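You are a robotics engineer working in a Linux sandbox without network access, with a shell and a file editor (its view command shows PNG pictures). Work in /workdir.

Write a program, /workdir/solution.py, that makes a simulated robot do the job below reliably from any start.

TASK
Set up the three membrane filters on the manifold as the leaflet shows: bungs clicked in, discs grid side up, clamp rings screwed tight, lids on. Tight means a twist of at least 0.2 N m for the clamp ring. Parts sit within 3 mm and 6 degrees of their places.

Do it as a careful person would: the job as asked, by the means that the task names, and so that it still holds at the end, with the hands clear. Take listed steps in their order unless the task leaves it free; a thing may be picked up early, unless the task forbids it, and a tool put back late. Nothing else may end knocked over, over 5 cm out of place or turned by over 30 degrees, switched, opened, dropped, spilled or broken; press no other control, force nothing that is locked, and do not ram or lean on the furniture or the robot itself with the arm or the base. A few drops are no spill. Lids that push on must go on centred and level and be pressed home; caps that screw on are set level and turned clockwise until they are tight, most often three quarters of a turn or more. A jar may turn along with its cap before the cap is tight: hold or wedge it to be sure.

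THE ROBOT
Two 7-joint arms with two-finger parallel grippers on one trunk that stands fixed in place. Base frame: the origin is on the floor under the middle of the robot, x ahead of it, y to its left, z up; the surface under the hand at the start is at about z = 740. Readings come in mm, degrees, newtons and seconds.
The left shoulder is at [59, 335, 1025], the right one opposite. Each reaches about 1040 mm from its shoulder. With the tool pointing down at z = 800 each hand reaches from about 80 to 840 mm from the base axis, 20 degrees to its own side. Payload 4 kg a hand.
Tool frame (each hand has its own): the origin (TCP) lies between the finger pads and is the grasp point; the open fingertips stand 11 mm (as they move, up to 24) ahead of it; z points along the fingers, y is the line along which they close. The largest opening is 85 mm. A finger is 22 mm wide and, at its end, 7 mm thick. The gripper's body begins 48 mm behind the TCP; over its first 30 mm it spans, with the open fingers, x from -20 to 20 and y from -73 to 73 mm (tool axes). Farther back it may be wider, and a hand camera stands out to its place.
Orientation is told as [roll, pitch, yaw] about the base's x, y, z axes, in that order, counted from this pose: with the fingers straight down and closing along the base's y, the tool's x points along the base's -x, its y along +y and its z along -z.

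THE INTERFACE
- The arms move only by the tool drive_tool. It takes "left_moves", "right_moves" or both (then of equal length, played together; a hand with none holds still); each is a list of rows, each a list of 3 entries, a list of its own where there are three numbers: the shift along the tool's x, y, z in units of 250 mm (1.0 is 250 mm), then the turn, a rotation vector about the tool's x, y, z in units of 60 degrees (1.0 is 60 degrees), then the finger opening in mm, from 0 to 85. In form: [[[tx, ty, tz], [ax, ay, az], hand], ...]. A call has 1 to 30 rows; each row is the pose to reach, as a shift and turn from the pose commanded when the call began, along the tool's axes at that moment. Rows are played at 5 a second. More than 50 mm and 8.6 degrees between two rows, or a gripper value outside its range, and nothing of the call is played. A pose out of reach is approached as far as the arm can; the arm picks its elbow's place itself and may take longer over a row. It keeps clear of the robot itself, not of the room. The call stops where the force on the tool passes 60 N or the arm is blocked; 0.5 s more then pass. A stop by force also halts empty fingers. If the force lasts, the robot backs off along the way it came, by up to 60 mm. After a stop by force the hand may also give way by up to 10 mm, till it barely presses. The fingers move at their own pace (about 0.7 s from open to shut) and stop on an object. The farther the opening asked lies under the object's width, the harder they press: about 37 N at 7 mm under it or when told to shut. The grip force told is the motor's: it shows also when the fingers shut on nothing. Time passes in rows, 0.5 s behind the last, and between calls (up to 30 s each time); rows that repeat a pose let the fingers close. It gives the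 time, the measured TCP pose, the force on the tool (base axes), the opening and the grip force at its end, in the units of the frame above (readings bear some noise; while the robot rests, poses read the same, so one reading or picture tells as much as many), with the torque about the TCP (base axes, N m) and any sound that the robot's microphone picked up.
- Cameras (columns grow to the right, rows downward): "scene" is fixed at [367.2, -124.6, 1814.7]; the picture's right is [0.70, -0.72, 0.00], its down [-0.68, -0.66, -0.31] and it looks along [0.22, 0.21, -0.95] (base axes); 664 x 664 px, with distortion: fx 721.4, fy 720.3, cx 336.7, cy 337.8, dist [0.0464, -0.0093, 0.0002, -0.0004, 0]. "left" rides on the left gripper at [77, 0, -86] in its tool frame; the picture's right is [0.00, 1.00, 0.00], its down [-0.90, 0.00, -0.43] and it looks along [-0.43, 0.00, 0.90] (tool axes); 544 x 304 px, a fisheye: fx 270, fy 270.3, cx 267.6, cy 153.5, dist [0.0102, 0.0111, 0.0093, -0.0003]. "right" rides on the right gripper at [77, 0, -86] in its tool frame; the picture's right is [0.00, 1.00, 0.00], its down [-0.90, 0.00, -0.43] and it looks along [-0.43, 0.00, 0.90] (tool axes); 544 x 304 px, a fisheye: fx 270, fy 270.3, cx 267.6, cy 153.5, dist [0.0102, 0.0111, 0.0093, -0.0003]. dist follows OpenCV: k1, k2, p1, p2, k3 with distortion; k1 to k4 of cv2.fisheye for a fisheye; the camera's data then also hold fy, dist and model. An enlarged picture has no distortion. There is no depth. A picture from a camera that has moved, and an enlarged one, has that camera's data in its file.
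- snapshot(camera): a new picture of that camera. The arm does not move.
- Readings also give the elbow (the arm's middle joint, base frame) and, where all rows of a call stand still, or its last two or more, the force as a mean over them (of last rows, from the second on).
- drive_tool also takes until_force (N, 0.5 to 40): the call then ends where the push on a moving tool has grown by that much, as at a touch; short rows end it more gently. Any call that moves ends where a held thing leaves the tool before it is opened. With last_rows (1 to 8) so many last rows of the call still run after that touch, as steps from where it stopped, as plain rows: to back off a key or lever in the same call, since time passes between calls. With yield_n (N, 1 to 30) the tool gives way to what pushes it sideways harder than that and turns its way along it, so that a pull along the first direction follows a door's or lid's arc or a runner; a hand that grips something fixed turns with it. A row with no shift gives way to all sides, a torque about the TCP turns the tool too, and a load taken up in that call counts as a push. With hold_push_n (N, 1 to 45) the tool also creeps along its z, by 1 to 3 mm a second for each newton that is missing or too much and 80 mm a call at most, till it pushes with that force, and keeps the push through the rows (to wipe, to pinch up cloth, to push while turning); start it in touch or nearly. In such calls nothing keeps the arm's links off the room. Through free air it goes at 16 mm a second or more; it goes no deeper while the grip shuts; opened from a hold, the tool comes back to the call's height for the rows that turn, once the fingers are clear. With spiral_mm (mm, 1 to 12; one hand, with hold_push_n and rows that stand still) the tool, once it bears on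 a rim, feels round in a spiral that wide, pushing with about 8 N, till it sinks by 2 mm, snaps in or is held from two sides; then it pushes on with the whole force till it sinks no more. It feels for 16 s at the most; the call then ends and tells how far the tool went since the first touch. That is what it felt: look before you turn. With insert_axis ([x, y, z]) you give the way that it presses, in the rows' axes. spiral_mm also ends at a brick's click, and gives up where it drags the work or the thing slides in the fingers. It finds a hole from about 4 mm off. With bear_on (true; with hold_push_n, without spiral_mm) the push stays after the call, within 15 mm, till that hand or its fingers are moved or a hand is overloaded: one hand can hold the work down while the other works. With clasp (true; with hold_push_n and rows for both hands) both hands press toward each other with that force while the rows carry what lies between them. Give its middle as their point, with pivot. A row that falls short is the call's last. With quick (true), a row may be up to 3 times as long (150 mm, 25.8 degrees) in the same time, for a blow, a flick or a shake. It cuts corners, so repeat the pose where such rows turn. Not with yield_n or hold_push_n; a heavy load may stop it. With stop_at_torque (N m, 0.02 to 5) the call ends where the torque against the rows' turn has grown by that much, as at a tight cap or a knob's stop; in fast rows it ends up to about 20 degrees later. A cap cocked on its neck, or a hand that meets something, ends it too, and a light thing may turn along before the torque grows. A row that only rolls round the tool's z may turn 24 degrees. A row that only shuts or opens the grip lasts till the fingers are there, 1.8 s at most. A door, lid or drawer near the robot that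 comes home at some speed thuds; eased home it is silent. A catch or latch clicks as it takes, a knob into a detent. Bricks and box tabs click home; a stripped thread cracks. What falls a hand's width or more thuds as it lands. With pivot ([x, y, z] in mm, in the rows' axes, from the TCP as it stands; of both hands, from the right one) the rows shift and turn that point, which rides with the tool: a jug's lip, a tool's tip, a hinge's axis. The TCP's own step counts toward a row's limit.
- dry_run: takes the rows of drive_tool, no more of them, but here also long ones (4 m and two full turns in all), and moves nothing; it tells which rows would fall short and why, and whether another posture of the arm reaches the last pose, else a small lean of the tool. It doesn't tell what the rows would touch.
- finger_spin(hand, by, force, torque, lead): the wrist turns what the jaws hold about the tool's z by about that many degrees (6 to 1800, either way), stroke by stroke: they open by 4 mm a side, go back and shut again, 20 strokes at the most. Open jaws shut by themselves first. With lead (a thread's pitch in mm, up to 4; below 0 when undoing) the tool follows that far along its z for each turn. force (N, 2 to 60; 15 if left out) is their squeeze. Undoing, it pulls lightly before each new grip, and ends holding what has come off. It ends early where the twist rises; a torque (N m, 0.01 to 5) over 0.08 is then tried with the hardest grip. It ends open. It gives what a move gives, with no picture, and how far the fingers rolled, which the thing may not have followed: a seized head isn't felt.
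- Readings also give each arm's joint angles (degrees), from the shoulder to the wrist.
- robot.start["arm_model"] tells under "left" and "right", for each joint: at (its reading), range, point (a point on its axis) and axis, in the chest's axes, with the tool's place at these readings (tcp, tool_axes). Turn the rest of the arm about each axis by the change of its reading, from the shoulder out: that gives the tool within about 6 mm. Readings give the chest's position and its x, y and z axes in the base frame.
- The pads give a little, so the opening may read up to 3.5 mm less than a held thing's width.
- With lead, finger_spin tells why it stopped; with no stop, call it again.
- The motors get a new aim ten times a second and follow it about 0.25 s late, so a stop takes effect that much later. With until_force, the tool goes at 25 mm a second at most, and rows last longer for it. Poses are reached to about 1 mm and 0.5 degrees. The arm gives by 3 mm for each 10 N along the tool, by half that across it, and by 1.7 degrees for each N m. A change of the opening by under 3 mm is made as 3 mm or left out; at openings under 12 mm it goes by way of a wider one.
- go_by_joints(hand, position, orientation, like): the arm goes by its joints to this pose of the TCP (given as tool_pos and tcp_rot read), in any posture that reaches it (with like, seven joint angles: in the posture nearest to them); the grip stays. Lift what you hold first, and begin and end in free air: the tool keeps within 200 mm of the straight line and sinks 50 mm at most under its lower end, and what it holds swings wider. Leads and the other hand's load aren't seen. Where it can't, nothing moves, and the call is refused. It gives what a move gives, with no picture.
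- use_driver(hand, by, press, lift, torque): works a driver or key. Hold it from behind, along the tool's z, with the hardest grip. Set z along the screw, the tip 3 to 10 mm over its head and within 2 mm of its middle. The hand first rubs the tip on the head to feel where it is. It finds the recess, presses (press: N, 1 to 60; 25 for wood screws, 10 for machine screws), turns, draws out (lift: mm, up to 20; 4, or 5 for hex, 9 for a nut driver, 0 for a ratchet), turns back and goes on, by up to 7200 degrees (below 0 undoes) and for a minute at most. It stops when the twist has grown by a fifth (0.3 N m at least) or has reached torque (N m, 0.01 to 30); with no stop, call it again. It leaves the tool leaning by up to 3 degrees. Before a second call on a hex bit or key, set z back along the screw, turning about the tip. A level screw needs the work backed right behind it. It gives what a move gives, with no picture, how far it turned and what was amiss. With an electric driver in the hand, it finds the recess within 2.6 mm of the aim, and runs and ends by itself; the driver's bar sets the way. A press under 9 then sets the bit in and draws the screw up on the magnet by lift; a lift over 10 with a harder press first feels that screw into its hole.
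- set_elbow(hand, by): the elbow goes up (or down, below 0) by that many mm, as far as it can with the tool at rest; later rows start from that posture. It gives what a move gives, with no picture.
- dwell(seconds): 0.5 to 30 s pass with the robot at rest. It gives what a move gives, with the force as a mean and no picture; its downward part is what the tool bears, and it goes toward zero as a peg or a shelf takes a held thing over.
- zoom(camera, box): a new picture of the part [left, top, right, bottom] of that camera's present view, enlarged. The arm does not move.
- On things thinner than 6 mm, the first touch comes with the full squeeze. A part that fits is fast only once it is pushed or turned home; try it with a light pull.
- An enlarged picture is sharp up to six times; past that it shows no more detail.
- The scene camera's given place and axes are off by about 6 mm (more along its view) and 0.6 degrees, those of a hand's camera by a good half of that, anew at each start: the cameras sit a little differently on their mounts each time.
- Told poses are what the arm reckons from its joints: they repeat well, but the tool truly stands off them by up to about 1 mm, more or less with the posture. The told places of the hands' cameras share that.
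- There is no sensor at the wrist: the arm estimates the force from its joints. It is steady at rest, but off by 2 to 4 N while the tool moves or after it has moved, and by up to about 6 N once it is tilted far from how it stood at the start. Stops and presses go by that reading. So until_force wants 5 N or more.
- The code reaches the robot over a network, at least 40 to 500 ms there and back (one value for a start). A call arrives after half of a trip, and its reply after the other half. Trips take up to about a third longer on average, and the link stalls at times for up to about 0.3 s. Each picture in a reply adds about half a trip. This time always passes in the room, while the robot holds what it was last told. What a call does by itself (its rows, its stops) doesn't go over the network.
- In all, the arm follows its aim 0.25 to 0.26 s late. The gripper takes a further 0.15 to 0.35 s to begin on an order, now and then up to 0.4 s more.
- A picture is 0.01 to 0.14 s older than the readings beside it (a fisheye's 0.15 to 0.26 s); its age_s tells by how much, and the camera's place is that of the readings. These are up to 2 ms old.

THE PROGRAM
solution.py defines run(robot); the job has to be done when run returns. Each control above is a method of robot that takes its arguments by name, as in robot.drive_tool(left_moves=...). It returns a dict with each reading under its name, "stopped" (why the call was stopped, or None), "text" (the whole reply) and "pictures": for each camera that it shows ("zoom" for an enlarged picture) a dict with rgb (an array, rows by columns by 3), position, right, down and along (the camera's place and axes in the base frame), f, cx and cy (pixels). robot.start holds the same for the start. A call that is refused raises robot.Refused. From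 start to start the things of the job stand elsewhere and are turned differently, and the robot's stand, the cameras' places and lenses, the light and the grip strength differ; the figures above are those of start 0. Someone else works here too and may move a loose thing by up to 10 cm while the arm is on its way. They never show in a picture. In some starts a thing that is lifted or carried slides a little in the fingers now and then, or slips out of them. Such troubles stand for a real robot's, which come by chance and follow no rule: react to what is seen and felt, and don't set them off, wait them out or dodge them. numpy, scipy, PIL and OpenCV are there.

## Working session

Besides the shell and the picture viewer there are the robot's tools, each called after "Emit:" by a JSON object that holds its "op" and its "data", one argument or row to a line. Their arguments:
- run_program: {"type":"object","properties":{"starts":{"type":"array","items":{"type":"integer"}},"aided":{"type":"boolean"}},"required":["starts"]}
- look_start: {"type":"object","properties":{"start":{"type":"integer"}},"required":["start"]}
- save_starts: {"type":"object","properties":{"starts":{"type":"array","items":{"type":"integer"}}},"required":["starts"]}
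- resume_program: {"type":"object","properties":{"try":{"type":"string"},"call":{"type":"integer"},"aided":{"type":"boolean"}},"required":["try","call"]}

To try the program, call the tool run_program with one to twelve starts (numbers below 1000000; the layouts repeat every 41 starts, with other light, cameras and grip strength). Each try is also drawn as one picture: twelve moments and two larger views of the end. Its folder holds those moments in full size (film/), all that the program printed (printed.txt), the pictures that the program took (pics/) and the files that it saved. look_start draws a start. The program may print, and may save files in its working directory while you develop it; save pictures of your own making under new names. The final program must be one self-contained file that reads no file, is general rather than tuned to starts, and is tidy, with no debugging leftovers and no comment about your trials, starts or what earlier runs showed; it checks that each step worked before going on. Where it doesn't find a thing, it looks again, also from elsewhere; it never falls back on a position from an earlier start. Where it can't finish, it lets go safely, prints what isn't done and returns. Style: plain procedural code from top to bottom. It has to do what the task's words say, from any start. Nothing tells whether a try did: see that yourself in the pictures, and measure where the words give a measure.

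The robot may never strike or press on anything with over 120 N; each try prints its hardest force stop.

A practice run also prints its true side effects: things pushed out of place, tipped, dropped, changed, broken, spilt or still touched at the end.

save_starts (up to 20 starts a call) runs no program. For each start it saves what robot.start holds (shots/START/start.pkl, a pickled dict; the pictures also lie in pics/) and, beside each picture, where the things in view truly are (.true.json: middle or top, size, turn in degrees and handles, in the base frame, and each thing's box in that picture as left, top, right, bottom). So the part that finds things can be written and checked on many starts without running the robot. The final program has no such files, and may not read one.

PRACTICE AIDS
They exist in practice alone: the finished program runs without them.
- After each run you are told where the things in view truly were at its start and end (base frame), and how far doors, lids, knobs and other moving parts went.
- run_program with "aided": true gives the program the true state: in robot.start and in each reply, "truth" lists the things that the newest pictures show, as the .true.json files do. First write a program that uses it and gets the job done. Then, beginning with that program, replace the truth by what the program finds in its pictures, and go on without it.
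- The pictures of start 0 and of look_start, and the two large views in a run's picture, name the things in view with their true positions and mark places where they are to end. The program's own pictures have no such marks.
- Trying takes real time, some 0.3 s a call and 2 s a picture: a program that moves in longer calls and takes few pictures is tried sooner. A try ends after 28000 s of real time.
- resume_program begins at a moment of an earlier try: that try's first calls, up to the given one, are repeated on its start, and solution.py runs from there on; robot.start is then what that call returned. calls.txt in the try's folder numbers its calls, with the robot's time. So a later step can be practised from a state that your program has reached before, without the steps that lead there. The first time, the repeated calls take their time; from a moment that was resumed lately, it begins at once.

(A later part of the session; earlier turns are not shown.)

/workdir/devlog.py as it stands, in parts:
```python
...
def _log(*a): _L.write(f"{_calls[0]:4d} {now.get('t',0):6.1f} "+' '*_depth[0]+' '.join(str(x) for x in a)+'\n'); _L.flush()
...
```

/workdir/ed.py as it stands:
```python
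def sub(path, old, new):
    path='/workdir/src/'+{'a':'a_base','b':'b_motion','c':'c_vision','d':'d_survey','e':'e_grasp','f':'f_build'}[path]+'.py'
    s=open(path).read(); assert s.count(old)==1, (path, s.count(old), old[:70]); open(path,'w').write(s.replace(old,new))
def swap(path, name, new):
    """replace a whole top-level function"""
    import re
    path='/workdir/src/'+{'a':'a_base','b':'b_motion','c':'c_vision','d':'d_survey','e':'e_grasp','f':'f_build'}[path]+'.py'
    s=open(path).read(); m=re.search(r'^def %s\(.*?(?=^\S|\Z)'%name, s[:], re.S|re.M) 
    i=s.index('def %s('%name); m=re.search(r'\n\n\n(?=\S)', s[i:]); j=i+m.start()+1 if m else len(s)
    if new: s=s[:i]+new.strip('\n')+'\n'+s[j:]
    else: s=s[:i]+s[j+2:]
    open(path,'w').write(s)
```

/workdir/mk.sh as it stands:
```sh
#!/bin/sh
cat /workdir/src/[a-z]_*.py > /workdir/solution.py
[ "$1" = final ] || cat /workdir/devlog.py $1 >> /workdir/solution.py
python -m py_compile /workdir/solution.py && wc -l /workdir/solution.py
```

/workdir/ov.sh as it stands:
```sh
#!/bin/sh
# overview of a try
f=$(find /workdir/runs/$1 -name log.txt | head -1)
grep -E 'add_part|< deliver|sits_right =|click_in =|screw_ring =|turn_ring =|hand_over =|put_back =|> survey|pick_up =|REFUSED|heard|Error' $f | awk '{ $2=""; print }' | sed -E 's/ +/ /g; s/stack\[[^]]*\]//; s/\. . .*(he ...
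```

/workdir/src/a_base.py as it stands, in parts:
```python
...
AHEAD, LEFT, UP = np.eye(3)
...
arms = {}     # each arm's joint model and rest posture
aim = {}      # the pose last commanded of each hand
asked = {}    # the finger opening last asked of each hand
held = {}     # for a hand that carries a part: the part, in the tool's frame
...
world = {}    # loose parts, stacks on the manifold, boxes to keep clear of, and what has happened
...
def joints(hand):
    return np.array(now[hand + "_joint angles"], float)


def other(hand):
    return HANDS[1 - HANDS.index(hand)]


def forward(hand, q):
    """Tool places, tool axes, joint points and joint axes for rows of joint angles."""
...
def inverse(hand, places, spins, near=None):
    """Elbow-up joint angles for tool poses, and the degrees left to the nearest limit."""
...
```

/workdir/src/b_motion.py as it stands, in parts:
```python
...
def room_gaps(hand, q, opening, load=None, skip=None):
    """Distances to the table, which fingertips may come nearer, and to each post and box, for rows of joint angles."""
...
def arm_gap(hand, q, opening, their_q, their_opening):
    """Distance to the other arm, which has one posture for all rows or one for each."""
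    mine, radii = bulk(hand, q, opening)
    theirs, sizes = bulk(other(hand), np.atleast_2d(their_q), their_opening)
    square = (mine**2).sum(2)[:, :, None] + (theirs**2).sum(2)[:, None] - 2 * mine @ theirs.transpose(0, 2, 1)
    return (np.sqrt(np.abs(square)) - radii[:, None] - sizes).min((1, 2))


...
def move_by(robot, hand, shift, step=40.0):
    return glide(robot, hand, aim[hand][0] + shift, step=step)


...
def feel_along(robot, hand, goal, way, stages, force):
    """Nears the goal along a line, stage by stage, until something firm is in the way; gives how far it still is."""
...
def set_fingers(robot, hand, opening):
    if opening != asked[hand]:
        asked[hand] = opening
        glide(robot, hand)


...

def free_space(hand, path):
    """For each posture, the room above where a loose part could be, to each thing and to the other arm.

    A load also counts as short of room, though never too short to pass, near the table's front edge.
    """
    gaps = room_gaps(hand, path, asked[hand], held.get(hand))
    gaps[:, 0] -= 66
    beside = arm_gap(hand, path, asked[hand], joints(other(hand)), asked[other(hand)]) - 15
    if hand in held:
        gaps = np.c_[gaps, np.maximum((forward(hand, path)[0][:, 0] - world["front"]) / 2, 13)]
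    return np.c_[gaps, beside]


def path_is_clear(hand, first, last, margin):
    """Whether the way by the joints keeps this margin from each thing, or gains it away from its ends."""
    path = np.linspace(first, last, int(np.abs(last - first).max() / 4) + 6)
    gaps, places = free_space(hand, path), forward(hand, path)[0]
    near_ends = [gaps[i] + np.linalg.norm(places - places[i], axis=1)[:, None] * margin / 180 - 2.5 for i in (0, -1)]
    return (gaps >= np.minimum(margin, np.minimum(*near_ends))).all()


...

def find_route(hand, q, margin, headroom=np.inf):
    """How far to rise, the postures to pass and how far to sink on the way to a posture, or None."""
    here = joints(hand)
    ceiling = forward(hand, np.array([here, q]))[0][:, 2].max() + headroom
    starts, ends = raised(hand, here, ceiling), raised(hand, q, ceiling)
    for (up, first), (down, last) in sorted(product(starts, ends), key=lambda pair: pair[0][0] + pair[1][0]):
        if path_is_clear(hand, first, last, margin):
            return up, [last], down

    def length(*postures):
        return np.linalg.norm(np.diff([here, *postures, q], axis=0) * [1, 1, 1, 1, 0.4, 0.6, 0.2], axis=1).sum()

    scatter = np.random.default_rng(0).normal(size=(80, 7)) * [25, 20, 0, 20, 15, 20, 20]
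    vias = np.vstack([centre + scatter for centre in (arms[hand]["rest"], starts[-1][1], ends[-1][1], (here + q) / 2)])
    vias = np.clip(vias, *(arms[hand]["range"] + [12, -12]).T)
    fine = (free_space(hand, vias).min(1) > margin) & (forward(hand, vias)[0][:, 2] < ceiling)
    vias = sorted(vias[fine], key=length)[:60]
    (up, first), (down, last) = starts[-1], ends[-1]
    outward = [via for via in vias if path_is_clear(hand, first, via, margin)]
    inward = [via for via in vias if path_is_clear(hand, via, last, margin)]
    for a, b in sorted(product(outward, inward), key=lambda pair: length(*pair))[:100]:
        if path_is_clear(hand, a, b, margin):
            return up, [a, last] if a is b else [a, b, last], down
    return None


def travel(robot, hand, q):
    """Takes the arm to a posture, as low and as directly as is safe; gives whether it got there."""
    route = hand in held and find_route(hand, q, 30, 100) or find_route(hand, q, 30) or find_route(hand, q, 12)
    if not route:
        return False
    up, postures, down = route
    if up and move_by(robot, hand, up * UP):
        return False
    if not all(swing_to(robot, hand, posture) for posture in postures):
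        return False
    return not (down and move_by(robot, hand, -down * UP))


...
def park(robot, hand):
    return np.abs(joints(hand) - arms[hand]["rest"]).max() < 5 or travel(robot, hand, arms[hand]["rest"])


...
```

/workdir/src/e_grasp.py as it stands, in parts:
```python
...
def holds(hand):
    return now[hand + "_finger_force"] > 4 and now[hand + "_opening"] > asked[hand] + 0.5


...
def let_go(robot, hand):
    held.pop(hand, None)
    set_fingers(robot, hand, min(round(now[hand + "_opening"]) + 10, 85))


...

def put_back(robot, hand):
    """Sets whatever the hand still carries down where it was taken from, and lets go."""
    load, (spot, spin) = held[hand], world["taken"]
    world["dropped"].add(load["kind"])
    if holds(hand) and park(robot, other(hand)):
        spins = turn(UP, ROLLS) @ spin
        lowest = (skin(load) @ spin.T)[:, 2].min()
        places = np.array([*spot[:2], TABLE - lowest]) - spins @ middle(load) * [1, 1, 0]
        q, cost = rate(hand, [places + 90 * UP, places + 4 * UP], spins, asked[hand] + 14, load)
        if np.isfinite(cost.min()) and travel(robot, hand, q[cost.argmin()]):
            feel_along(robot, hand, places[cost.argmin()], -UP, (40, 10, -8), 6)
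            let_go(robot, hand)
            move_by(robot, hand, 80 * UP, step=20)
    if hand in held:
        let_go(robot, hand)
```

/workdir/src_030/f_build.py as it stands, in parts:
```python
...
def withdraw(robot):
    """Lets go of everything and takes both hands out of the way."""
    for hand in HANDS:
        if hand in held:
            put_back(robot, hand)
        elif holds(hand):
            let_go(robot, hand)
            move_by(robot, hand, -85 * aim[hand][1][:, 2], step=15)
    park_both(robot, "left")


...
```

```bash
cd /workdir && python - <<'E'
from ed import *
swap('b','free_space','''
def free_space(hand, path):
    """For each posture, the room above where a loose part could be, to each thing and to the other arm."""
    gaps = room_gaps(hand, path, asked[hand], held.get(hand))
    gaps[:, 0] -= 66
    return np.c_[gaps, arm_gap(hand, path, asked[hand], joints(other(hand)), asked[other(hand)]) - 15]
''')
swap('b','path_is_clear','''
def within(places, zone):
    """Whether each place is beyond the zone's front and under its ceiling."""
    return (places[:, 0] > zone[0]) & (places[:, 2] < zone[1])


def path_is_clear(hand, first, last, margin, zone):
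    """Whether the way by the joints stays in the zone and keeps this margin, or gains it away from its ends."""
    path = np.linspace(first, last, int(np.abs(last - first).max() / 4) + 6)
    places = forward(hand, path)[0]
    if not within(places, zone).all():
        return False
    gaps = free_space(hand, path)
    near_ends = [gaps[i] + np.linalg.norm(places - places[i], axis=1)[:, None] * margin / 180 - 2.5 for i in (0, -1)]
    return (gaps >= np.minimum(margin, np.minimum(*near_ends))).all()
''')
swap('b','raised','''
def raised(hand, q, zone):
    """The posture and those straight above it that are no more cramped, each with its lift; low ones are left out."""
    lifts = np.array([0, 35, 70, 110, 160, 230])
    places, spins, _, _ = forward(hand, q[None])
    places = places + lifts[:, None] * UP
    postures, slack = inverse(hand, places, spins[0], q)
    postures[0], slack[0] = q, 1
    gaps = free_space(hand, postures)
    fine = np.cumprod((slack > 0) & within(places, zone) & (gaps > np.minimum(gaps[0] - 2, 8)).all(1)) > 0
    high = fine & (gaps[:, 0] >= min(gaps[fine, 0].max(), 0))
    return list(zip(lifts[high], postures[high]))
''')
swap('b','find_route','''
def find_route(hand, q, margin, zone=(-np.inf, np.inf)):
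    """How far to rise, the postures to pass and how far to sink on the way to a posture, or None."""
    here = joints(hand)
    starts, ends = raised(hand, here, zone), raised(hand, q, zone)
    for (up, first), (down, last) in sorted(product(starts, ends), key=lambda pair: pair[0][0] + pair[1][0]):
        if path_is_clear(hand, first, last, margin, zone):
            return up, [last], down

    def length(*postures):
        return np.linalg.norm(np.diff([here, *postures, q], axis=0) * [1, 1, 1, 1, 0.4, 0.6, 0.2], axis=1).sum()

    scatter = np.random.default_rng(0).normal(size=(80, 7)) * [25, 20, 0, 20, 15, 20, 20]
    vias = np.vstack([centre + scatter for centre in (arms[hand]["rest"], starts[-1][1], ends[-1][1], (here + q) / 2)])
    vias = np.clip(vias, *(arms[hand]["range"] + [12, -12]).T)
    vias = vias[(free_space(hand, vias).min(1) > margin) & within(forward(hand, vias)[0], zone)]
    vias = sorted(vias, key=length)[:60]
    (up, first), (down, last) = starts[-1], ends[-1]
    outward = [via for via in vias if path_is_clear(hand, first, via, margin, zone)]
    inward = [via for via in vias if path_is_clear(hand, via, last, margin, zone)]
    for a, b in sorted(product(outward, inward), key=lambda pair: length(*pair))[:100]:
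        if path_is_clear(hand, a, b, margin, zone):
            return up, [a, last] if a is b else [a, b, last], down
    return None
''')
sub('b','''    """Takes the arm to a posture, as low and as directly as is safe; gives whether it got there."""
    route = hand in held and find_route(hand, q, 30, 100) or find_route(hand, q, 30) or find_route(hand, q, 12)
''','''    """Takes the arm to a posture, and a load low and over the table if it can; gives whether it got there."""
    ends = forward(hand, np.array([joints(hand), q]))[0]
    over_table = min(ends[:, 0].min() - 15, world["front"] + 60), ends[:, 2].max() + 100
    route = hand in held and find_route(hand, q, 30, over_table) or find_route(hand, q, 30) or find_route(hand, q, 12)
''')
E
./mk.sh; awk 'length>120' src/*.py; rm /tmp/o_*; for L in 0,4,5,19,23,26 7,10,14,31,33,37; do timeout 570 python t17.py $L > /tmp/o_$L.txt 2>&1 & done; wait; cat /tmp/o_*.txt
```

```text
1652 /workdir/solution.py
0 d:99/99,z1035,1s | b:6/6,z1002,1s | h:18/18,z1100,2s | h:33/18,z1084,2s | f:9/54,z1074,1s | r:124/288,z1070,1s | l:158/180,z1081,1s
4 d:98/192,z1003,1s | b:149/168,z1086,2s | h:51/51,z1091,2s | h:154/291,z1084,3s | f:65/339,z1080,2s | r:24/24,z1075,1s | l:63/93,z1080,1s
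5 d:0/0,z1070,1s | b:80/99,z1084,1s | h:90/90,z1091,2s | h:121/90,z985,0s | f:256/288,z1017,0s | r:12/18,z1078,2s | l:70/303,z1080,1s
19 d:76/78,z1071,1s | b:-0/0,z1084,2s | h:156/180,z1091,2s | h:27/12,z984,0s | f:220/276,z1076,1s | r:9/9,z1075,1s | l:158/177,z1080,2s
23 d:155/207,z1070,1s | b:164/198,z1070,2s | h:257/324,z1070,2s | h:101/108,z985,1s | f:38/45,z1016,1s | r:69/69,z1035,1s | l:-7/3,z1049,1s
26 d:12/21,z1071,2s N30 N12 | b:72/174,z1036,1s | h:91/336,z1000,1s | h:107/336,z1032,1s | f:108/285,z1080,2s | r:63/129,z1075,1s | l:37/54,z1080,1s
7 d:58/72,z1070,1s | b:18/18,z1003,1s | h:132/132,z1100,2s | h:103/132,z1033,1s | f:188/285,z1031,1s | r:28/33,z1075,1s | l:36/42,z1070,2s
10 d:106/171,z1003,1s | b:72/105,z1084,2s | h:3/3,z1091,2s | h:75/327,z1083,1s | f:67/177,z1080,2s | r:-0/0,z1075,1s | l:61/177,z1068,1s
14 d:33/33,z1002,1s | b:66/144,z1084,1s | h:72/72,z1070,1s | h:101/72,z984,0s | f:108/108,z1041,1s | r:63/150,z1075,1s | l:68/114,z1070,1s
31 d:21/21,z1070,1s | b:-0/0,z1003,1s | h:114/114,z1100,2s | h:207/198,z985,0s | f:69/72,z1015,0s | r:69/192,z1036,1s | l:59/78,z1054,1s
33 d:131/144,z1070,1s | b:123/123,z1002,1s | h:66/66,z1070,1s | h!!:-454/390,z0,0s N | f:140/147,z1046,1s | r:39/39,z1075,1s | l:-1/9,z1073,1s
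37 d:61/120,z1000,1s | b:75/75,z1070,1s | h:114/381,z1089,3s | h:98/381,z1014,2s | f:61/132,z1080,2s | r:93/93,z1075,1s | l:118/123,z1018,1s
```

```bash
cd /workdir && python - <<'E'
from ed import *
sub('e','''def put_back(robot, hand):
    """Sets whatever the hand still carries down where it was taken from, and lets go."""
''','''def lower(robot, hand):
    """Takes the hand and its load straight down as far as there is room."""
    place, spin = aim[hand]
    places = place - np.outer(np.arange(0, 400, 4), UP)
    q, slack = inverse(hand, places, spin, joints(hand))
    free = (slack > 0) & (room_gaps(hand, q, asked[hand] + 10, held[hand]).min(1) > 0)
    feel_along(robot, hand, places[max(free.argmin() - 1, 0)], -UP, (0,), 6)


def put_back(robot, hand):
    """Sets whatever the hand still carries down where it was taken from, or else right below, and lets go."""
''')
sub('e','''            feel_along(robot, hand, places[cost.argmin()], -UP, (40, 10, -8), 6)
            let_go(robot, hand)
            move_by(robot, hand, 80 * UP, step=20)
    if hand in held:
        let_go(robot, hand)
''','''            feel_along(robot, hand, places[cost.argmin()], -UP, (40, 10, -8), 6)
        elif holds(hand):
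            lower(robot, hand)
        let_go(robot, hand)
        move_by(robot, hand, 80 * UP, step=20)
    else:
        let_go(robot, hand)
''')
sub('e','''    if holds(hand) and park(robot, other(hand)):
        spins''','''    if holds(hand):
        park(robot, other(hand))
        spins''')
E
sed -n '/^def lower/,$p' src/e_grasp.py
cat > exp.py <<'E'

_LIMIT[0]=4500
_rng=np.random.default_rng(); _drops=[0]
def _drop(robot,hand):
    _drops[0]+=1; a=asked[hand]; _log('heard FORCED DROP',held[hand]['kind']); print('drop',held[hand]['kind'],end='; ')
    set_fingers(robot,hand,a+12); set_fingers(robot,hand,a)
_pu=pick_up
def pick_up(robot,part,stack):
    r=_pu(robot,part,stack)
    if r and holds(r[0]) and _drops[0]<4 and not r[1] and _rng.random()<(0.4 if part['kind']=='disc' else 0.16): _drop(robot,r[0])
    return r
E
./mk.sh exp.py; for L in 0,4,5,19,23,26 7,10,14,31,33,37; do timeout 570 python fake.py $(echo $L | tr , ' ') > /tmp/o_$L.txt 2>&1 & done; wait; cat /tmp/o_*.txt | sed -E 's/[a-z]:[LR]-?[0-9]+ //g' | cut -c1-200
```

```text
def lower(robot, hand):
    """Takes the hand and its load straight down as far as there is room."""
    place, spin = aim[hand]
    places = place - np.outer(np.arange(0, 400, 4), UP)
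    q, slack = inverse(hand, places, spin, joints(hand))
    free = (slack > 0) & (room_gaps(hand, q, asked[hand] + 10, held[hand]).min(1) > 0)
    feel_along(robot, hand, places[max(free.argmin() - 1, 0)], -UP, (0,), 6)


def put_back(robot, hand):
    """Sets whatever the hand still carries down where it was taken from, or else right below, and lets go."""
    load, (spot, spin) = held[hand], world["taken"]
    world["dropped"].add(load["kind"])
    if holds(hand):
        park(robot, other(hand))
        spins = turn(UP, ROLLS) @ spin
        lowest = (skin(load) @ spin.T)[:, 2].min()
        places = np.array([*spot[:2], TABLE - lowest]) - spins @ middle(load) * [1, 1, 0]
        q, cost = rate(hand, [places + 90 * UP, places + 4 * UP], spins, asked[hand] + 14, load)
        if np.isfinite(cost.min()) and travel(robot, hand, q[cost.argmin()]):
            feel_along(robot, hand, places[cost.argmin()], -UP, (40, 10, -8), 6)
        elif holds(hand):
            lower(robot, hand)
        let_go(robot, hand)
        move_by(robot, hand, 80 * UP, step=20)
    else:
        let_go(robot, hand)
1675 /workdir/solution.py
0 screw=1 via1(1s) screw=1 screw=1 [] legs 118 t 797 cpu 9 []
4 h:L-14v HO=1 via1(1s) via1(1s) screw=1 screw=1 screw=1 [] legs 112 t 774 cpu 8 []
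5 h:L12v via2(1s) HO=1 screw=1 screw=1 screw=1 [] legs 132 t 823 cpu 8 []
19 h:L0v via2(1s) HO=1 h:L-14v via1(1s) HO=1 screw=1 screw=1 screw=1 [] legs 132 t 848 cpu 10 []
23 screw=1 screw=1 screw=1 [] legs 100 t 744 cpu 7 []
26 screw=1 screw=1 screw=1 [] legs 97 t 725 cpu 6 []
7 screw=1 screw=1 screw=1 [] legs 104 t 742 cpu 6 []
10 screw=1 screw=1 screw=1 [] legs 108 t 745 cpu 6 []
14 h:L-14v via1(1s) HO=1 screw=1 screw=1 screw=1 [] legs 119 t 797 cpu 8 []
31 screw=1 screw=1 screw=1 [] legs 111 t 776 cpu 7 []
33 via1(0s) screw=1 screw=1 screw=1 [] legs 111 t 771 cpu 8 []
37 screw=1 screw=1 screw=1 [] legs 113 t 757 cpu 6 []
```

Emit:
{"op": "run_program", "data": {
  "starts": [205,209,210,219,226,228,231,238]
}}

```text
start 205: the program ran to its end; ended at 1892 s after 1132 calls; force stops 0; side effects: none; picture: runs/037_start205/film.png
truly, at the start (base frame, mm): filter manifold middle [759.0, 8.0, 774.0], turned -86.0 degrees; filter holder middle [691.0, 467.0, 769.0], turned -71.0 degrees; membrane disc middle [482.0, 297.0, 758.0], turned -93.0 degrees; filter funnel middle [507.0, -150.0, 772.0], turned -77.0 degrees; funnel lid middle [481.0, 137.0, 754.0], turned -137.0 degrees; filter holder middle [472.0, 458.0, 769.0], turned -127.0 degrees; membrane disc middle [553.0, 293.0, 758.0], turned -93.0 degrees; filter funnel middle [546.0, -61.0, 772.0], turned -101.0 degrees; funnel lid middle [639.0, 186.0, 754.0], turned -169.0 degrees; filter holder middle [567.0, 453.0, 769.0], turned -50.0 degrees; membrane disc middle [625.0, 289.0, 758.0], turned -93.0 degrees; filter funnel middle [523.0, -223.0, 772.0], turned -170.0 degrees; funnel lid middle [632.0, -52.0, 754.0], turned -167.0 degrees; rubber bung middle [460.0, 218.0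, 753.0], turned -92.0 degrees; clamp ring middle [452.0, -71.0, 750.0], turned -13.0 degrees; rubber bung middle [660.0, 103.0, 753.0], turned 41.0 degrees
truly, at the end (base frame, mm): filter manifold middle [759.0, 7.0, 774.0], turned -86.0 degrees; filter holder middle [752.0, 102.0, 825.0], turned -138.0 degrees; membrane disc middle [766.0, -88.0, 853.0], turned 55.0 degrees; filter funnel middle [760.0, 7.0, 886.0], turned -115.0 degrees; funnel lid middle [766.0, -89.0, 925.0], turned 88.0 degrees; filter holder middle [766.0, -88.0, 825.0], turned 67.0 degrees; membrane disc middle [760.0, 7.0, 853.0], turned -64.0 degrees; filter funnel middle [752.0, 102.0, 886.0], turned -79.0 degrees; funnel lid middle [752.0, 101.0, 925.0], turned -168.0 degrees; filter holder middle [759.0, 7.0, 825.0], turned -155.0 degrees; membrane disc middle [752.0, 102.0, 853.0], turned 166.0 degrees; filter funnel middle [766.0, -88.0, 886.0], turned -128.0 degrees; funnel lid middle [760.0, 7.0, 925.0], turned -122.0 degrees; clamp ring middle [766.0, -88.0, 852.0], turned -165.0 degrees; rubber bung middle [752.0, 102.0, 807.0], turned 43.0 degrees; clamp ring middle [759.0, 7.0, 852.0], turned 92.0 degrees
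drop holder; drop disc; All three filters are set up.
t 1892.0 calls 1132

start 209: the program ran to its end; ended at 1700 s after 1146 calls; force stops 0; side effects: none; picture: runs/037_start209/film.png
truly, at the start (base frame, mm): filter manifold middle [559.0, 119.0, 774.0], turned -95.0 degrees; filter holder middle [401.0, 426.0, 774.0], turned -93.0 degrees; membrane disc middle [359.0, 339.0, 758.0], turned -93.0 degrees; filter funnel middle [310.0, -110.0, 772.0], turned 18.0 degrees; funnel lid middle [323.0, 189.0, 754.0], turned 44.0 degrees; filter holder middle [362.0, 511.0, 769.0], turned -65.0 degrees; membrane disc middle [431.0, 335.0, 758.0], turned -93.0 degrees; filter funnel middle [516.0, -98.0, 772.0], turned 98.0 degrees; funnel lid middle [405.0, 182.0, 754.0], turned -98.0 degrees; filter holder middle [603.0, 507.0, 769.0], turned 176.0 degrees; membrane disc middle [503.0, 331.0, 758.0], turned -93.0 degrees; filter funnel middle [650.0, -211.0, 772.0], turned 137.0 degrees; funnel lid middle [451.0, 93.0, 754.0], turned -79.0 degrees; rubber bung middle [480.0, 501.0, 753.0], turned -147.0 degrees; clamp ring middle [335.0, 16.0, 750.0], turned -89.0 degrees; rubber bung middle [351.0, 107.0, 753.0], turned -12.0 degrees
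truly, at the end (base frame, mm): filter manifold middle [559.0, 119.0, 774.0], turned -95.0 degrees; filter holder middle [567.0, 214.0, 825.0], turned 173.0 degrees; membrane disc middle [551.0, 24.0, 853.0], turned -173.0 degrees; filter funnel middle [558.0, 119.0, 886.0], turned 169.0 degrees; funnel lid middle [551.0, 24.0, 925.0], turned 36.0 degrees; filter holder middle [550.0, 24.0, 825.0], turned -93.0 degrees; filter funnel middle [567.0, 214.0, 886.0], turned -18.0 degrees; funnel lid middle [567.0, 214.0, 925.0], turned -83.0 degrees; filter holder middle [559.0, 118.0, 825.0], turned -151.0 degrees; filter funnel middle [550.0, 24.0, 886.0], turned -169.0 degrees; funnel lid middle [559.0, 118.0, 925.0], turned -4.0 degrees; rubber bung middle [550.0, 24.0, 807.0], turned -134.0 degrees; clamp ring middle [567.0, 214.0, 852.0], turned -152.0 degrees; rubber bung middle [559.0, 119.0, 807.0], turned 2.0 degrees; clamp ring middle [559.0, 118.0, 852.0], turned -123.0 degrees; rubber bung middle [567.0, 213.0, 807.0], turned 136.0 degrees
drop holder; drop funnel; drop funnel; drop lid; All three filters are set up.
t 1700.4 calls 1146

start 210: the program ran to its end; ended at 1762 s after 1114 calls; force stops 0; side effects: none; picture: runs/037_start210/film.png
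truly, at the start (base frame, mm): filter manifold middle [629.0, 105.0, 774.0], turned -91.0 degrees; filter holder middle [587.0, 445.0, 769.0], turned 115.0 degrees; membrane disc middle [349.0, 281.0, 758.0], turned -95.0 degrees; filter funnel middle [638.0, -155.0, 772.0], turned -94.0 degrees; funnel lid middle [536.0, -10.0, 754.0], turned 91.0 degrees; filter holder middle [436.0, 454.0, 769.0], turned 97.0 degrees; membrane disc middle [421.0, 275.0, 758.0], turned -95.0 degrees; filter funnel middle [471.0, -215.0, 772.0], turned 47.0 degrees; funnel lid middle [354.0, -100.0, 754.0], turned 91.0 degrees; filter holder middle [752.0, 366.0, 769.0], turned -127.0 degrees; membrane disc middle [493.0, 268.0, 758.0], turned -95.0 degrees; filter funnel middle [571.0, -166.0, 772.0], turned -90.0 degrees; funnel lid middle [652.0, -272.0, 754.0], turned -106.0 degrees; rubber bung middle [542.0, 107.0, 753.0], turned -13.0 degrees; clamp ring middle [374.0, 56.0, 750.0], turned 138.0 degrees; rubber bung middle [446.0, 183.0, 753.0], turned -107.0 degrees
truly, at the end (base frame, mm): filter manifold middle [629.0, 105.0, 774.0], turned -91.0 degrees; filter holder middle [629.0, 105.0, 825.0], turned 33.0 degrees; membrane disc middle [629.0, 105.0, 853.0], turned -116.0 degrees; filter funnel middle [629.0, 104.0, 886.0], turned -154.0 degrees; funnel lid middle [631.0, 200.0, 925.0], turned -149.0 degrees; filter holder middle [628.0, 10.0, 825.0], turned -126.0 degrees; membrane disc middle [630.0, 200.0, 853.0], turned -159.0 degrees; filter funnel middle [629.0, 10.0, 886.0], turned 34.0 degrees; funnel lid middle [630.0, 104.0, 925.0], turned 136.0 degrees; filter holder middle [630.0, 200.0, 825.0], turned -165.0 degrees; membrane disc middle [628.0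, 10.0, 853.0], turned 139.0 degrees; filter funnel middle [631.0, 200.0, 886.0], turned 9.0 degrees; funnel lid middle [629.0, 10.0, 925.0], turned -11.0 degrees; rubber bung middle [630.0, 200.0, 807.0], turned 1.0 degrees; clamp ring middle [630.0, 200.0, 852.0], turned 86.0 degrees; rubber bung middle [629.0, 105.0, 807.0], turned -106.0 degrees
drop holder; drop disc; drop disc; drop funnel; All three filters are set up.
t 1762.2 calls 1114

start 219: the program ran to its end; ended at 1654 s after 997 calls; force stops 0; side effects: none; picture: runs/037_start219/film.png
truly, at the start (base frame, mm): filter manifold middle [644.0, 127.0, 774.0], turned -82.0 degrees; filter holder middle [653.0, 372.0, 769.0], turned -176.0 degrees; membrane disc middle [380.0, 302.0, 758.0], turned -94.0 degrees; filter funnel middle [669.0, -106.0, 772.0], turned 6.0 degrees; funnel lid middle [345.0, 215.0, 754.0], turned -176.0 degrees; filter holder middle [419.0, 167.0, 769.0], turned -178.0 degrees; membrane disc middle [452.0, 297.0, 758.0], turned -94.0 degrees; filter funnel middle [456.0, -217.0, 772.0], turned 115.0 degrees; funnel lid middle [459.0, 76.0, 754.0], turned 144.0 degrees; filter holder middle [489.0, 457.0, 769.0], turned -73.0 degrees; membrane disc middle [524.0, 291.0, 758.0], turned -94.0 degrees; filter funnel middle [587.0, -216.0, 772.0], turned 85.0 degrees; funnel lid middle [509.0, -21.0, 754.0], turned -136.0 degrees; rubber bung middle [491.0, 232.0, 753.0], turned -8.0 degrees; clamp ring middle [378.0, -76.0, 750.0], turned 174.0 degrees; rubber bung middle [532.0, 131.0, 753.0], turned 65.0 degrees
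truly, at the end (base frame, mm): filter manifold middle [644.0, 127.0, 774.0], turned -82.0 degrees; filter funnel middle [631.0, 221.0, 886.0], turned 60.0 degrees; funnel lid middle [658.0, 33.0, 925.0], turned 42.0 degrees; filter holder middle [644.0, 127.0, 825.0], turned 132.0 degrees; filter funnel middle [658.0, 33.0, 886.0], turned -157.0 degrees; funnel lid middle [631.0, 221.0, 925.0], turned 159.0 degrees; filter holder middle [657.0, 33.0, 825.0], turned -117.0 degrees; filter funnel middle [644.0, 127.0, 886.0], turned -141.0 degrees; funnel lid middle [644.0, 127.0, 925.0], turned -105.0 degrees; rubber bung middle [644.0, 127.0, 807.0], turned -9.0 degrees; clamp ring middle [657.0, 33.0, 852.0], turned -166.0 degrees; clamp ring middle [644.0, 127.0, 852.0], turned -76.0 degrees; rubber bung middle [657.0, 33.0, 807.0], turned -180.0 degrees; clamp ring middle [630.0, 221.0, 852.0], turned -119.0 degrees; flow valve middle [369.0, -380.0, 762.0], turned -90.0 degrees; extraction column middle [369.0, -308.0, 781.0], turned -90.0 degrees
drop funnel; drop lid; All three filters are set up.
t 1653.9 calls 997

start 226: the program ran to its end; ended at 2312 s after 1455 calls; force stops 0; side effects: mf disc0 on the floor; picture: runs/037_start226/film.png
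truly, at the start (base frame, mm): filter manifold middle [650.0, 92.0, 774.0], turned -86.0 degrees; filter holder middle [357.0, 420.0, 769.0], turned -124.0 degrees; membrane disc middle [349.0, 306.0, 758.0], turned -101.0 degrees; filter funnel middle [601.0, -158.0, 772.0], turned -98.0 degrees; funnel lid middle [501.0, 51.0, 754.0], turned 95.0 degrees; filter holder middle [737.0, 423.0, 769.0], turned 124.0 degrees; membrane disc middle [419.0, 293.0, 758.0], turned -101.0 degrees; filter funnel middle [484.0, -164.0, 772.0], turned 13.0 degrees; funnel lid middle [424.0, 183.0, 754.0], turned -27.0 degrees; filter holder middle [520.0, 443.0, 769.0], turned 6.0 degrees; membrane disc middle [490.0, 279.0, 758.0], turned -101.0 degrees; filter funnel middle [399.0, -185.0, 772.0], turned -154.0 degrees; funnel lid middle [540.0, -47.0, 754.0], turned -66.0 degrees; rubber bung middle [429.0, 98.0, 753.0], turned 59.0 degrees; clamp ring middle [363.0, -83.0, 750.0], turned 47.0 degrees; rubber bung middle [507.0, 183.0, 753.0], turned 55.0 degrees
truly, at the end (base frame, mm): filter manifold middle [650.0, 92.0, 774.0], turned -86.0 degrees; filter holder middle [657.0, -3.0, 825.0], turned 56.0 degrees; membrane disc middle [210.0, 173.0, 3.0], turned 43.0 degrees; filter funnel middle [642.0, 186.0, 886.0], turned 51.0 degrees; funnel lid middle [643.0, 186.0, 925.0], turned 110.0 degrees; filter funnel middle [649.0, 91.0, 886.0], turned 53.0 degrees; funnel lid middle [424.0, 183.0, 754.0], turned -27.0 degrees; filter holder middle [649.0, 92.0, 825.0], turned -20.0 degrees; filter funnel middle [399.0, -185.0, 772.0], turned -154.0 degrees; funnel lid middle [649.0, 91.0, 925.0], turned -37.0 degrees; rubber bung middle [657.0, -3.0, 807.0], turned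 63.0 degrees; clamp ring middle [649.0, 92.0, 852.0], turned 37.0 degrees; rubber bung middle [650.0, 92.0, 807.0], turned 53.0 degrees; clamp ring middle [592.0, -241.0, 750.0], turned 11.0 degrees; clamp ring middle [642.0, 186.0, 852.0], turned -113.0 degrees; flow valve middle [369.0, -380.0, 762.0], turned -90.0 degrees
drop bung; drop disc; drop disc; Not done: right filter: no disc; right filter: no funnel; right filter: no ring; right filter: no lid
t 2312.4 calls 1455

start 228: the program ran to its end; ended at 2452 s after 1494 calls; force stops 0; side effects: none; picture: runs/037_start228/film.png
truly, at the start (base frame, mm): filter manifold middle [758.0, 120.0, 774.0], turned -90.0 degrees; filter holder middle [556.0, 459.0, 769.0], turned 36.0 degrees; membrane disc middle [513.0, 307.0, 758.0], turned -100.0 degrees; filter funnel middle [492.0, -157.0, 772.0], turned -96.0 degrees; funnel lid middle [451.0, 451.0, 754.0], turned 108.0 degrees; filter holder middle [490.0, 150.0, 769.0], turned -38.0 degrees; membrane disc middle [584.0, 294.0, 758.0], turned -100.0 degrees; filter funnel middle [477.0, -235.0, 772.0], turned -83.0 degrees; funnel lid middle [609.0, 145.0, 754.0], turned 100.0 degrees; filter holder middle [772.0, 402.0, 769.0], turned -137.0 degrees; membrane disc middle [655.0, 281.0, 758.0], turned -100.0 degrees; filter funnel middle [738.0, -265.0, 772.0], turned -23.0 degrees; funnel lid middle [563.0, 21.0, 754.0], turned 22.0 degrees; rubber bung middle [647.0, -37.0, 753.0], turned 106.0 degrees; clamp ring middle [517.0, -63.0, 750.0], turned -113.0 degrees; rubber bung middle [673.0, 82.0, 753.0], turned 94.0 degrees
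truly, at the end (base frame, mm): filter manifold middle [758.0, 120.0, 774.0], turned -90.0 degrees; filter holder middle [758.0, 120.0, 825.0], turned -93.0 degrees; filter funnel middle [759.0, 215.0, 886.0], turned 51.0 degrees; funnel lid middle [451.0, 451.0, 754.0], turned 108.0 degrees; filter holder middle [757.0, 25.0, 825.0], turned -144.0 degrees; filter funnel middle [477.0, -235.0, 772.0], turned -83.0 degrees; funnel lid middle [759.0, 215.0, 925.0], turned 100.0 degrees; filter holder middle [759.0, 215.0, 825.0], turned 159.0 degrees; membrane disc middle [635.0, 308.0, 747.0], turned -169.0 degrees; filter funnel middle [758.0, 120.0, 886.0], turned 29.0 degrees; funnel lid middle [758.0, 120.0, 925.0], turned 36.0 degrees; rubber bung middle [758.0, 120.0, 807.0], turned 90.0 degrees; clamp ring middle [758.0, 120.0, 852.0], turned -151.0 degrees; rubber bung middle [759.0, 215.0, 807.0], turned 93.0 degrees; clamp ring middle [591.0, -157.0, 750.0], turned 119.0 degrees; rubber bung middle [758.0, 25.0, 807.0], turned 142.0 degrees
drop holder; drop disc; drop disc; drop funnel; Not done: right filter: no disc; right filter: no funnel; right filter: no ring; right filter: no lid
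t 2451.9 calls 1494

start 231: the program ran to its end; ended at 3198 s after 1569 calls; force stops 0; side effects: none; picture: runs/037_start231/film.png
truly, at the start (base frame, mm): filter manifold middle [483.0, 70.0, 774.0], turned 89.0 degrees; filter holder middle [242.0, 403.0, 769.0], turned 68.0 degrees; membrane disc middle [265.0, 285.0, 758.0], turned -84.0 degrees; filter funnel middle [266.0, -213.0, 772.0], turned 152.0 degrees; funnel lid middle [295.0, 198.0, 754.0], turned -129.0 degrees; filter holder middle [543.0, 382.0, 769.0], turned 20.0 degrees; membrane disc middle [337.0, 293.0, 758.0], turned -84.0 degrees; filter funnel middle [573.0, -150.0, 772.0], turned -34.0 degrees; funnel lid middle [339.0, 119.0, 754.0], turned -170.0 degrees; filter holder middle [577.0, 54.0, 769.0], turned -85.0 degrees; membrane disc middle [409.0, 300.0, 758.0], turned -84.0 degrees; filter funnel middle [527.0, -235.0, 772.0], turned -137.0 degrees; funnel lid middle [362.0, 43.0, 754.0], turned -54.0 degrees; rubber bung middle [417.0, 446.0, 753.0], turned 37.0 degrees; clamp ring middle [272.0, -118.0, 750.0], turned -89.0 degrees; rubber bung middle [480.0, 285.0, 753.0], turned 179.0 degrees
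truly, at the end (base frame, mm): filter manifold middle [483.0, 70.0, 774.0], turned 89.0 degrees; filter holder middle [242.0, 403.0, 769.0], turned 68.0 degrees; membrane disc middle [265.0, 285.0, 758.0], turned -84.0 degrees; filter funnel middle [266.0, -213.0, 772.0], turned 152.0 degrees; funnel lid middle [295.0, 198.0, 754.0], turned -129.0 degrees; filter holder middle [483.0, 70.0, 825.0], turned -51.0 degrees; filter funnel middle [485.0, 164.0, 886.0], turned -138.0 degrees; funnel lid middle [486.0, 164.0, 925.0], turned -155.0 degrees; filter holder middle [484.0, 165.0, 825.0], turned -134.0 degrees; filter funnel middle [483.0, 70.0, 886.0], turned 48.0 degrees; funnel lid middle [483.0, 69.0, 925.0], turned -39.0 degrees; rubber bung middle [485.0, 165.0, 807.0], turned 64.0 degrees; clamp ring middle [272.0, -118.0, 750.0], turned -89.0 degrees; rubber bung middle [488.0, 304.0, 757.0], turned 163.0 degrees; clamp ring middle [484.0, 165.0, 852.0], turned 66.0 degrees; rubber bung middle [483.0, 70.0, 807.0], turned -49.0 degrees
drop bung; drop disc; drop disc; drop funnel; Not done: right filter: no bung; right filter: no holder; right filter: no disc; right filter: no funnel; right filter: no ring; right filter: no lid
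t 3197.8 calls 1569

start 238: the program ran to its end; ended at 3252 s after 1676 calls; force stops 0; side effects: mf holder2 on the floor; picture: runs/037_start238/film.png
truly, at the start (base frame, mm): filter manifold middle [745.0, 99.0, 774.0], turned -92.0 degrees; filter holder middle [484.0, 365.0, 774.0], turned -91.0 degrees; membrane disc middle [455.0, 278.0, 758.0], turned -88.0 degrees; filter funnel middle [601.0, -119.0, 772.0], turned 19.0 degrees; funnel lid middle [485.0, 121.0, 754.0], turned -100.0 degrees; filter holder middle [845.0, 335.0, 769.0], turned -161.0 degrees; membrane disc middle [526.0, 281.0, 758.0], turned -88.0 degrees; filter funnel middle [748.0, -125.0, 772.0], turned 43.0 degrees; funnel lid middle [463.0, 443.0, 754.0], turned 32.0 degrees; filter holder middle [519.0, 198.0, 769.0], turned -161.0 degrees; membrane disc middle [598.0, 283.0, 758.0], turned -88.0 degrees; filter funnel middle [507.0, -213.0, 772.0], turned 93.0 degrees; funnel lid middle [609.0, 214.0, 754.0], turned -110.0 degrees; rubber bung middle [573.0, 79.0, 753.0], turned -118.0 degrees; clamp ring middle [493.0, -50.0, 750.0], turned -171.0 degrees; rubber bung middle [578.0, -31.0, 753.0], turned -56.0 degrees
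truly, at the end (base frame, mm): filter manifold middle [745.0, 99.0, 774.0], turned -92.0 degrees; filter holder middle [745.0, 99.0, 825.0], turned -62.0 degrees; membrane disc middle [455.0, 278.0, 758.0], turned -88.0 degrees; filter funnel middle [745.0, 99.0, 886.0], turned -1.0 degrees; funnel lid middle [746.0, 99.0, 925.0], turned -25.0 degrees; filter holder middle [748.0, 194.0, 825.0], turned 125.0 degrees; filter funnel middle [747.0, 194.0, 886.0], turned -8.0 degrees; funnel lid middle [463.0, 443.0, 754.0], turned 32.0 degrees; filter funnel middle [507.0, -213.0, 772.0], turned 93.0 degrees; funnel lid middle [748.0, 194.0, 925.0], turned -140.0 degrees; rubber bung middle [748.0, 194.0, 807.0], turned -105.0 degrees; clamp ring middle [745.0, 99.0, 852.0], turned 154.0 degrees; rubber bung middle [745.0, 99.0, 807.0], turned -42.0 degrees; clamp ring middle [810.0, -241.0, 750.0], turned 22.0 degrees; rubber bung middle [743.0, 4.0, 807.0], turned 84.0 degrees; clamp ring middle [748.0, 194.0, 852.0], turned -102.0 degrees
drop ring; Not done: right filter: no holder; right filter: no disc; right filter: no funnel; right filter: no ring; right filter: no lid
t 3252.2 calls 1676
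```

```bash
cd /workdir; ./ov.sh 037_start238 | grep holder | cut -c1-420 | head -5; echo; ./ov.sh 037_start226 | grep 'part disc' | cut -c1-420 | head -3; echo; ./ov.sh 037_start228 | grep 'part disc' | cut -c1-520 | head -3; echo;  ./ov.sh 037_start231 | grep 'part bung' | cut -c1-520 | head -3
```

```text
215 add_part holder ;228 pick_up=(left,0);239 deliver=True;242 sits_right=True;242 add_part=None
242 add_part holder ;250 pick_up=None;250 survey;276 sits_right=False;291 pick_up=(left,0);304 deliver=True;307 sits_right=True;307 add_part=None
307 add_part holder ;316 pick_up=None;316 survey;342 sits_right=False;356 pick_up=None;356 survey;386 sits_right=False;411 pick_up=None;411 survey;442 sits_right=False;462 pick_up=(right,0);463 heard: thud;463 put_back=None;463 survey;497 sits_right=False;517 pick_up=None;517 survey;548 sits_right=False;570 pick_up=None;570 survey;600 sits_right=False;602 add_part=None
1069 add_part holder ;1086 pick_up=None;1086 survey;1117 sits_right=False;1119 pick_up=None;1119 survey;1149 sits_right=False;1171 pick_up=None;1171 survey;1202 sits_right=False;1233 pick_up=None;1233 survey;1261 sits_right=False;1272 pick_up=None;1272 survey;1300 sits_right=False;1331 pick_up=None;1331 survey;1361 sits_right=False;1363 add_part=None;1381 sits_right=False
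1383 add_part holder ;1401 pick_up=None;1401 survey;1432 sits_right=False;1434 pick_up=None;1434 survey;1464 sits_right=False;1481 pick_up=None;1481 survey;1512 sits_right=False;1540 pick_up=None;1540 survey;1571 sits_right=False;1573 survey;1603 sits_right=False;1619 pick_up=None;1619 survey;1650 sits_right=False;1652 add_part=None;1672 sits_right=False;

354 add_part disc ;369 pick_up=(left,0);379 deliver=True;382 sits_right=True;382 add_part=None
382 add_part disc ;396 pick_up=(left,0);396 heard FORCED DROP disc;399 put_back=None;399 survey;427 sits_right=False;443 pick_up=(left,0);443 heard FORCED DROP disc;445 heard: thud, thud;446 put_back=None;446 survey;474 sits_right=False;491 pick_up=(left,0);502 deliver=True;505 sits_right=True;505 add_part=None
505 add_part disc ;505 survey;534 sits_right=False;536 survey;565 sits_right=False;567 survey;596 sits_right=False;598 survey;627 sits_right=False;629 survey;658 sits_right=False;660 survey;689 sits_right=False;691 add_part=None

382 add_part disc ;395 pick_up=(left,0);395 heard FORCED DROP disc;398 put_back=None;398 survey;424 sits_right=False;443 pick_up=(left,0);454 deliver=True;457 sits_right=True;457 add_part=None
457 add_part disc ;470 pick_up=(left,0);481 deliver=True;484 sits_right=True;484 add_part=None
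484 add_part disc ;511 pick_up=(left,0);511 heard FORCED DROP disc;514 put_back=None;514 survey;540 sits_right=False;542 survey;569 sits_right=False;571 survey;598 sits_right=False;600 survey;627 sits_right=False;629 survey;656 sits_right=False;658 survey;685 sits_right=False;687 add_part=None

97 add_part bung ;111 pick_up=(left,0);111 heard FORCED DROP bung;114 put_back=None;114 survey;143 sits_right=False;153 pick_up=None;153 survey;185 sits_right=False;205 pick_up=(left,0);217 deliver=True;220 sits_right=True;220 add_part=None;229 heard: snap;230 click_in=True
230 add_part bung ;244 pick_up=(left,0);257 deliver=True;260 sits_right=True;260 add_part=None;270 heard: snap;271 click_in=True
271 add_part bung ;280 pick_up=None;280 survey;308 sits_right=False;320 pick_up=None;320 survey;348 sits_right=False;360 pick_up=None;360 survey;388 sits_right=False;400 pick_up=None;400 survey;428 sits_right=False;440 pick_up=None;440 survey;468 sits_right=False;480 pick_up=None;480 survey;508 sits_right=False;510 add_part=None
```

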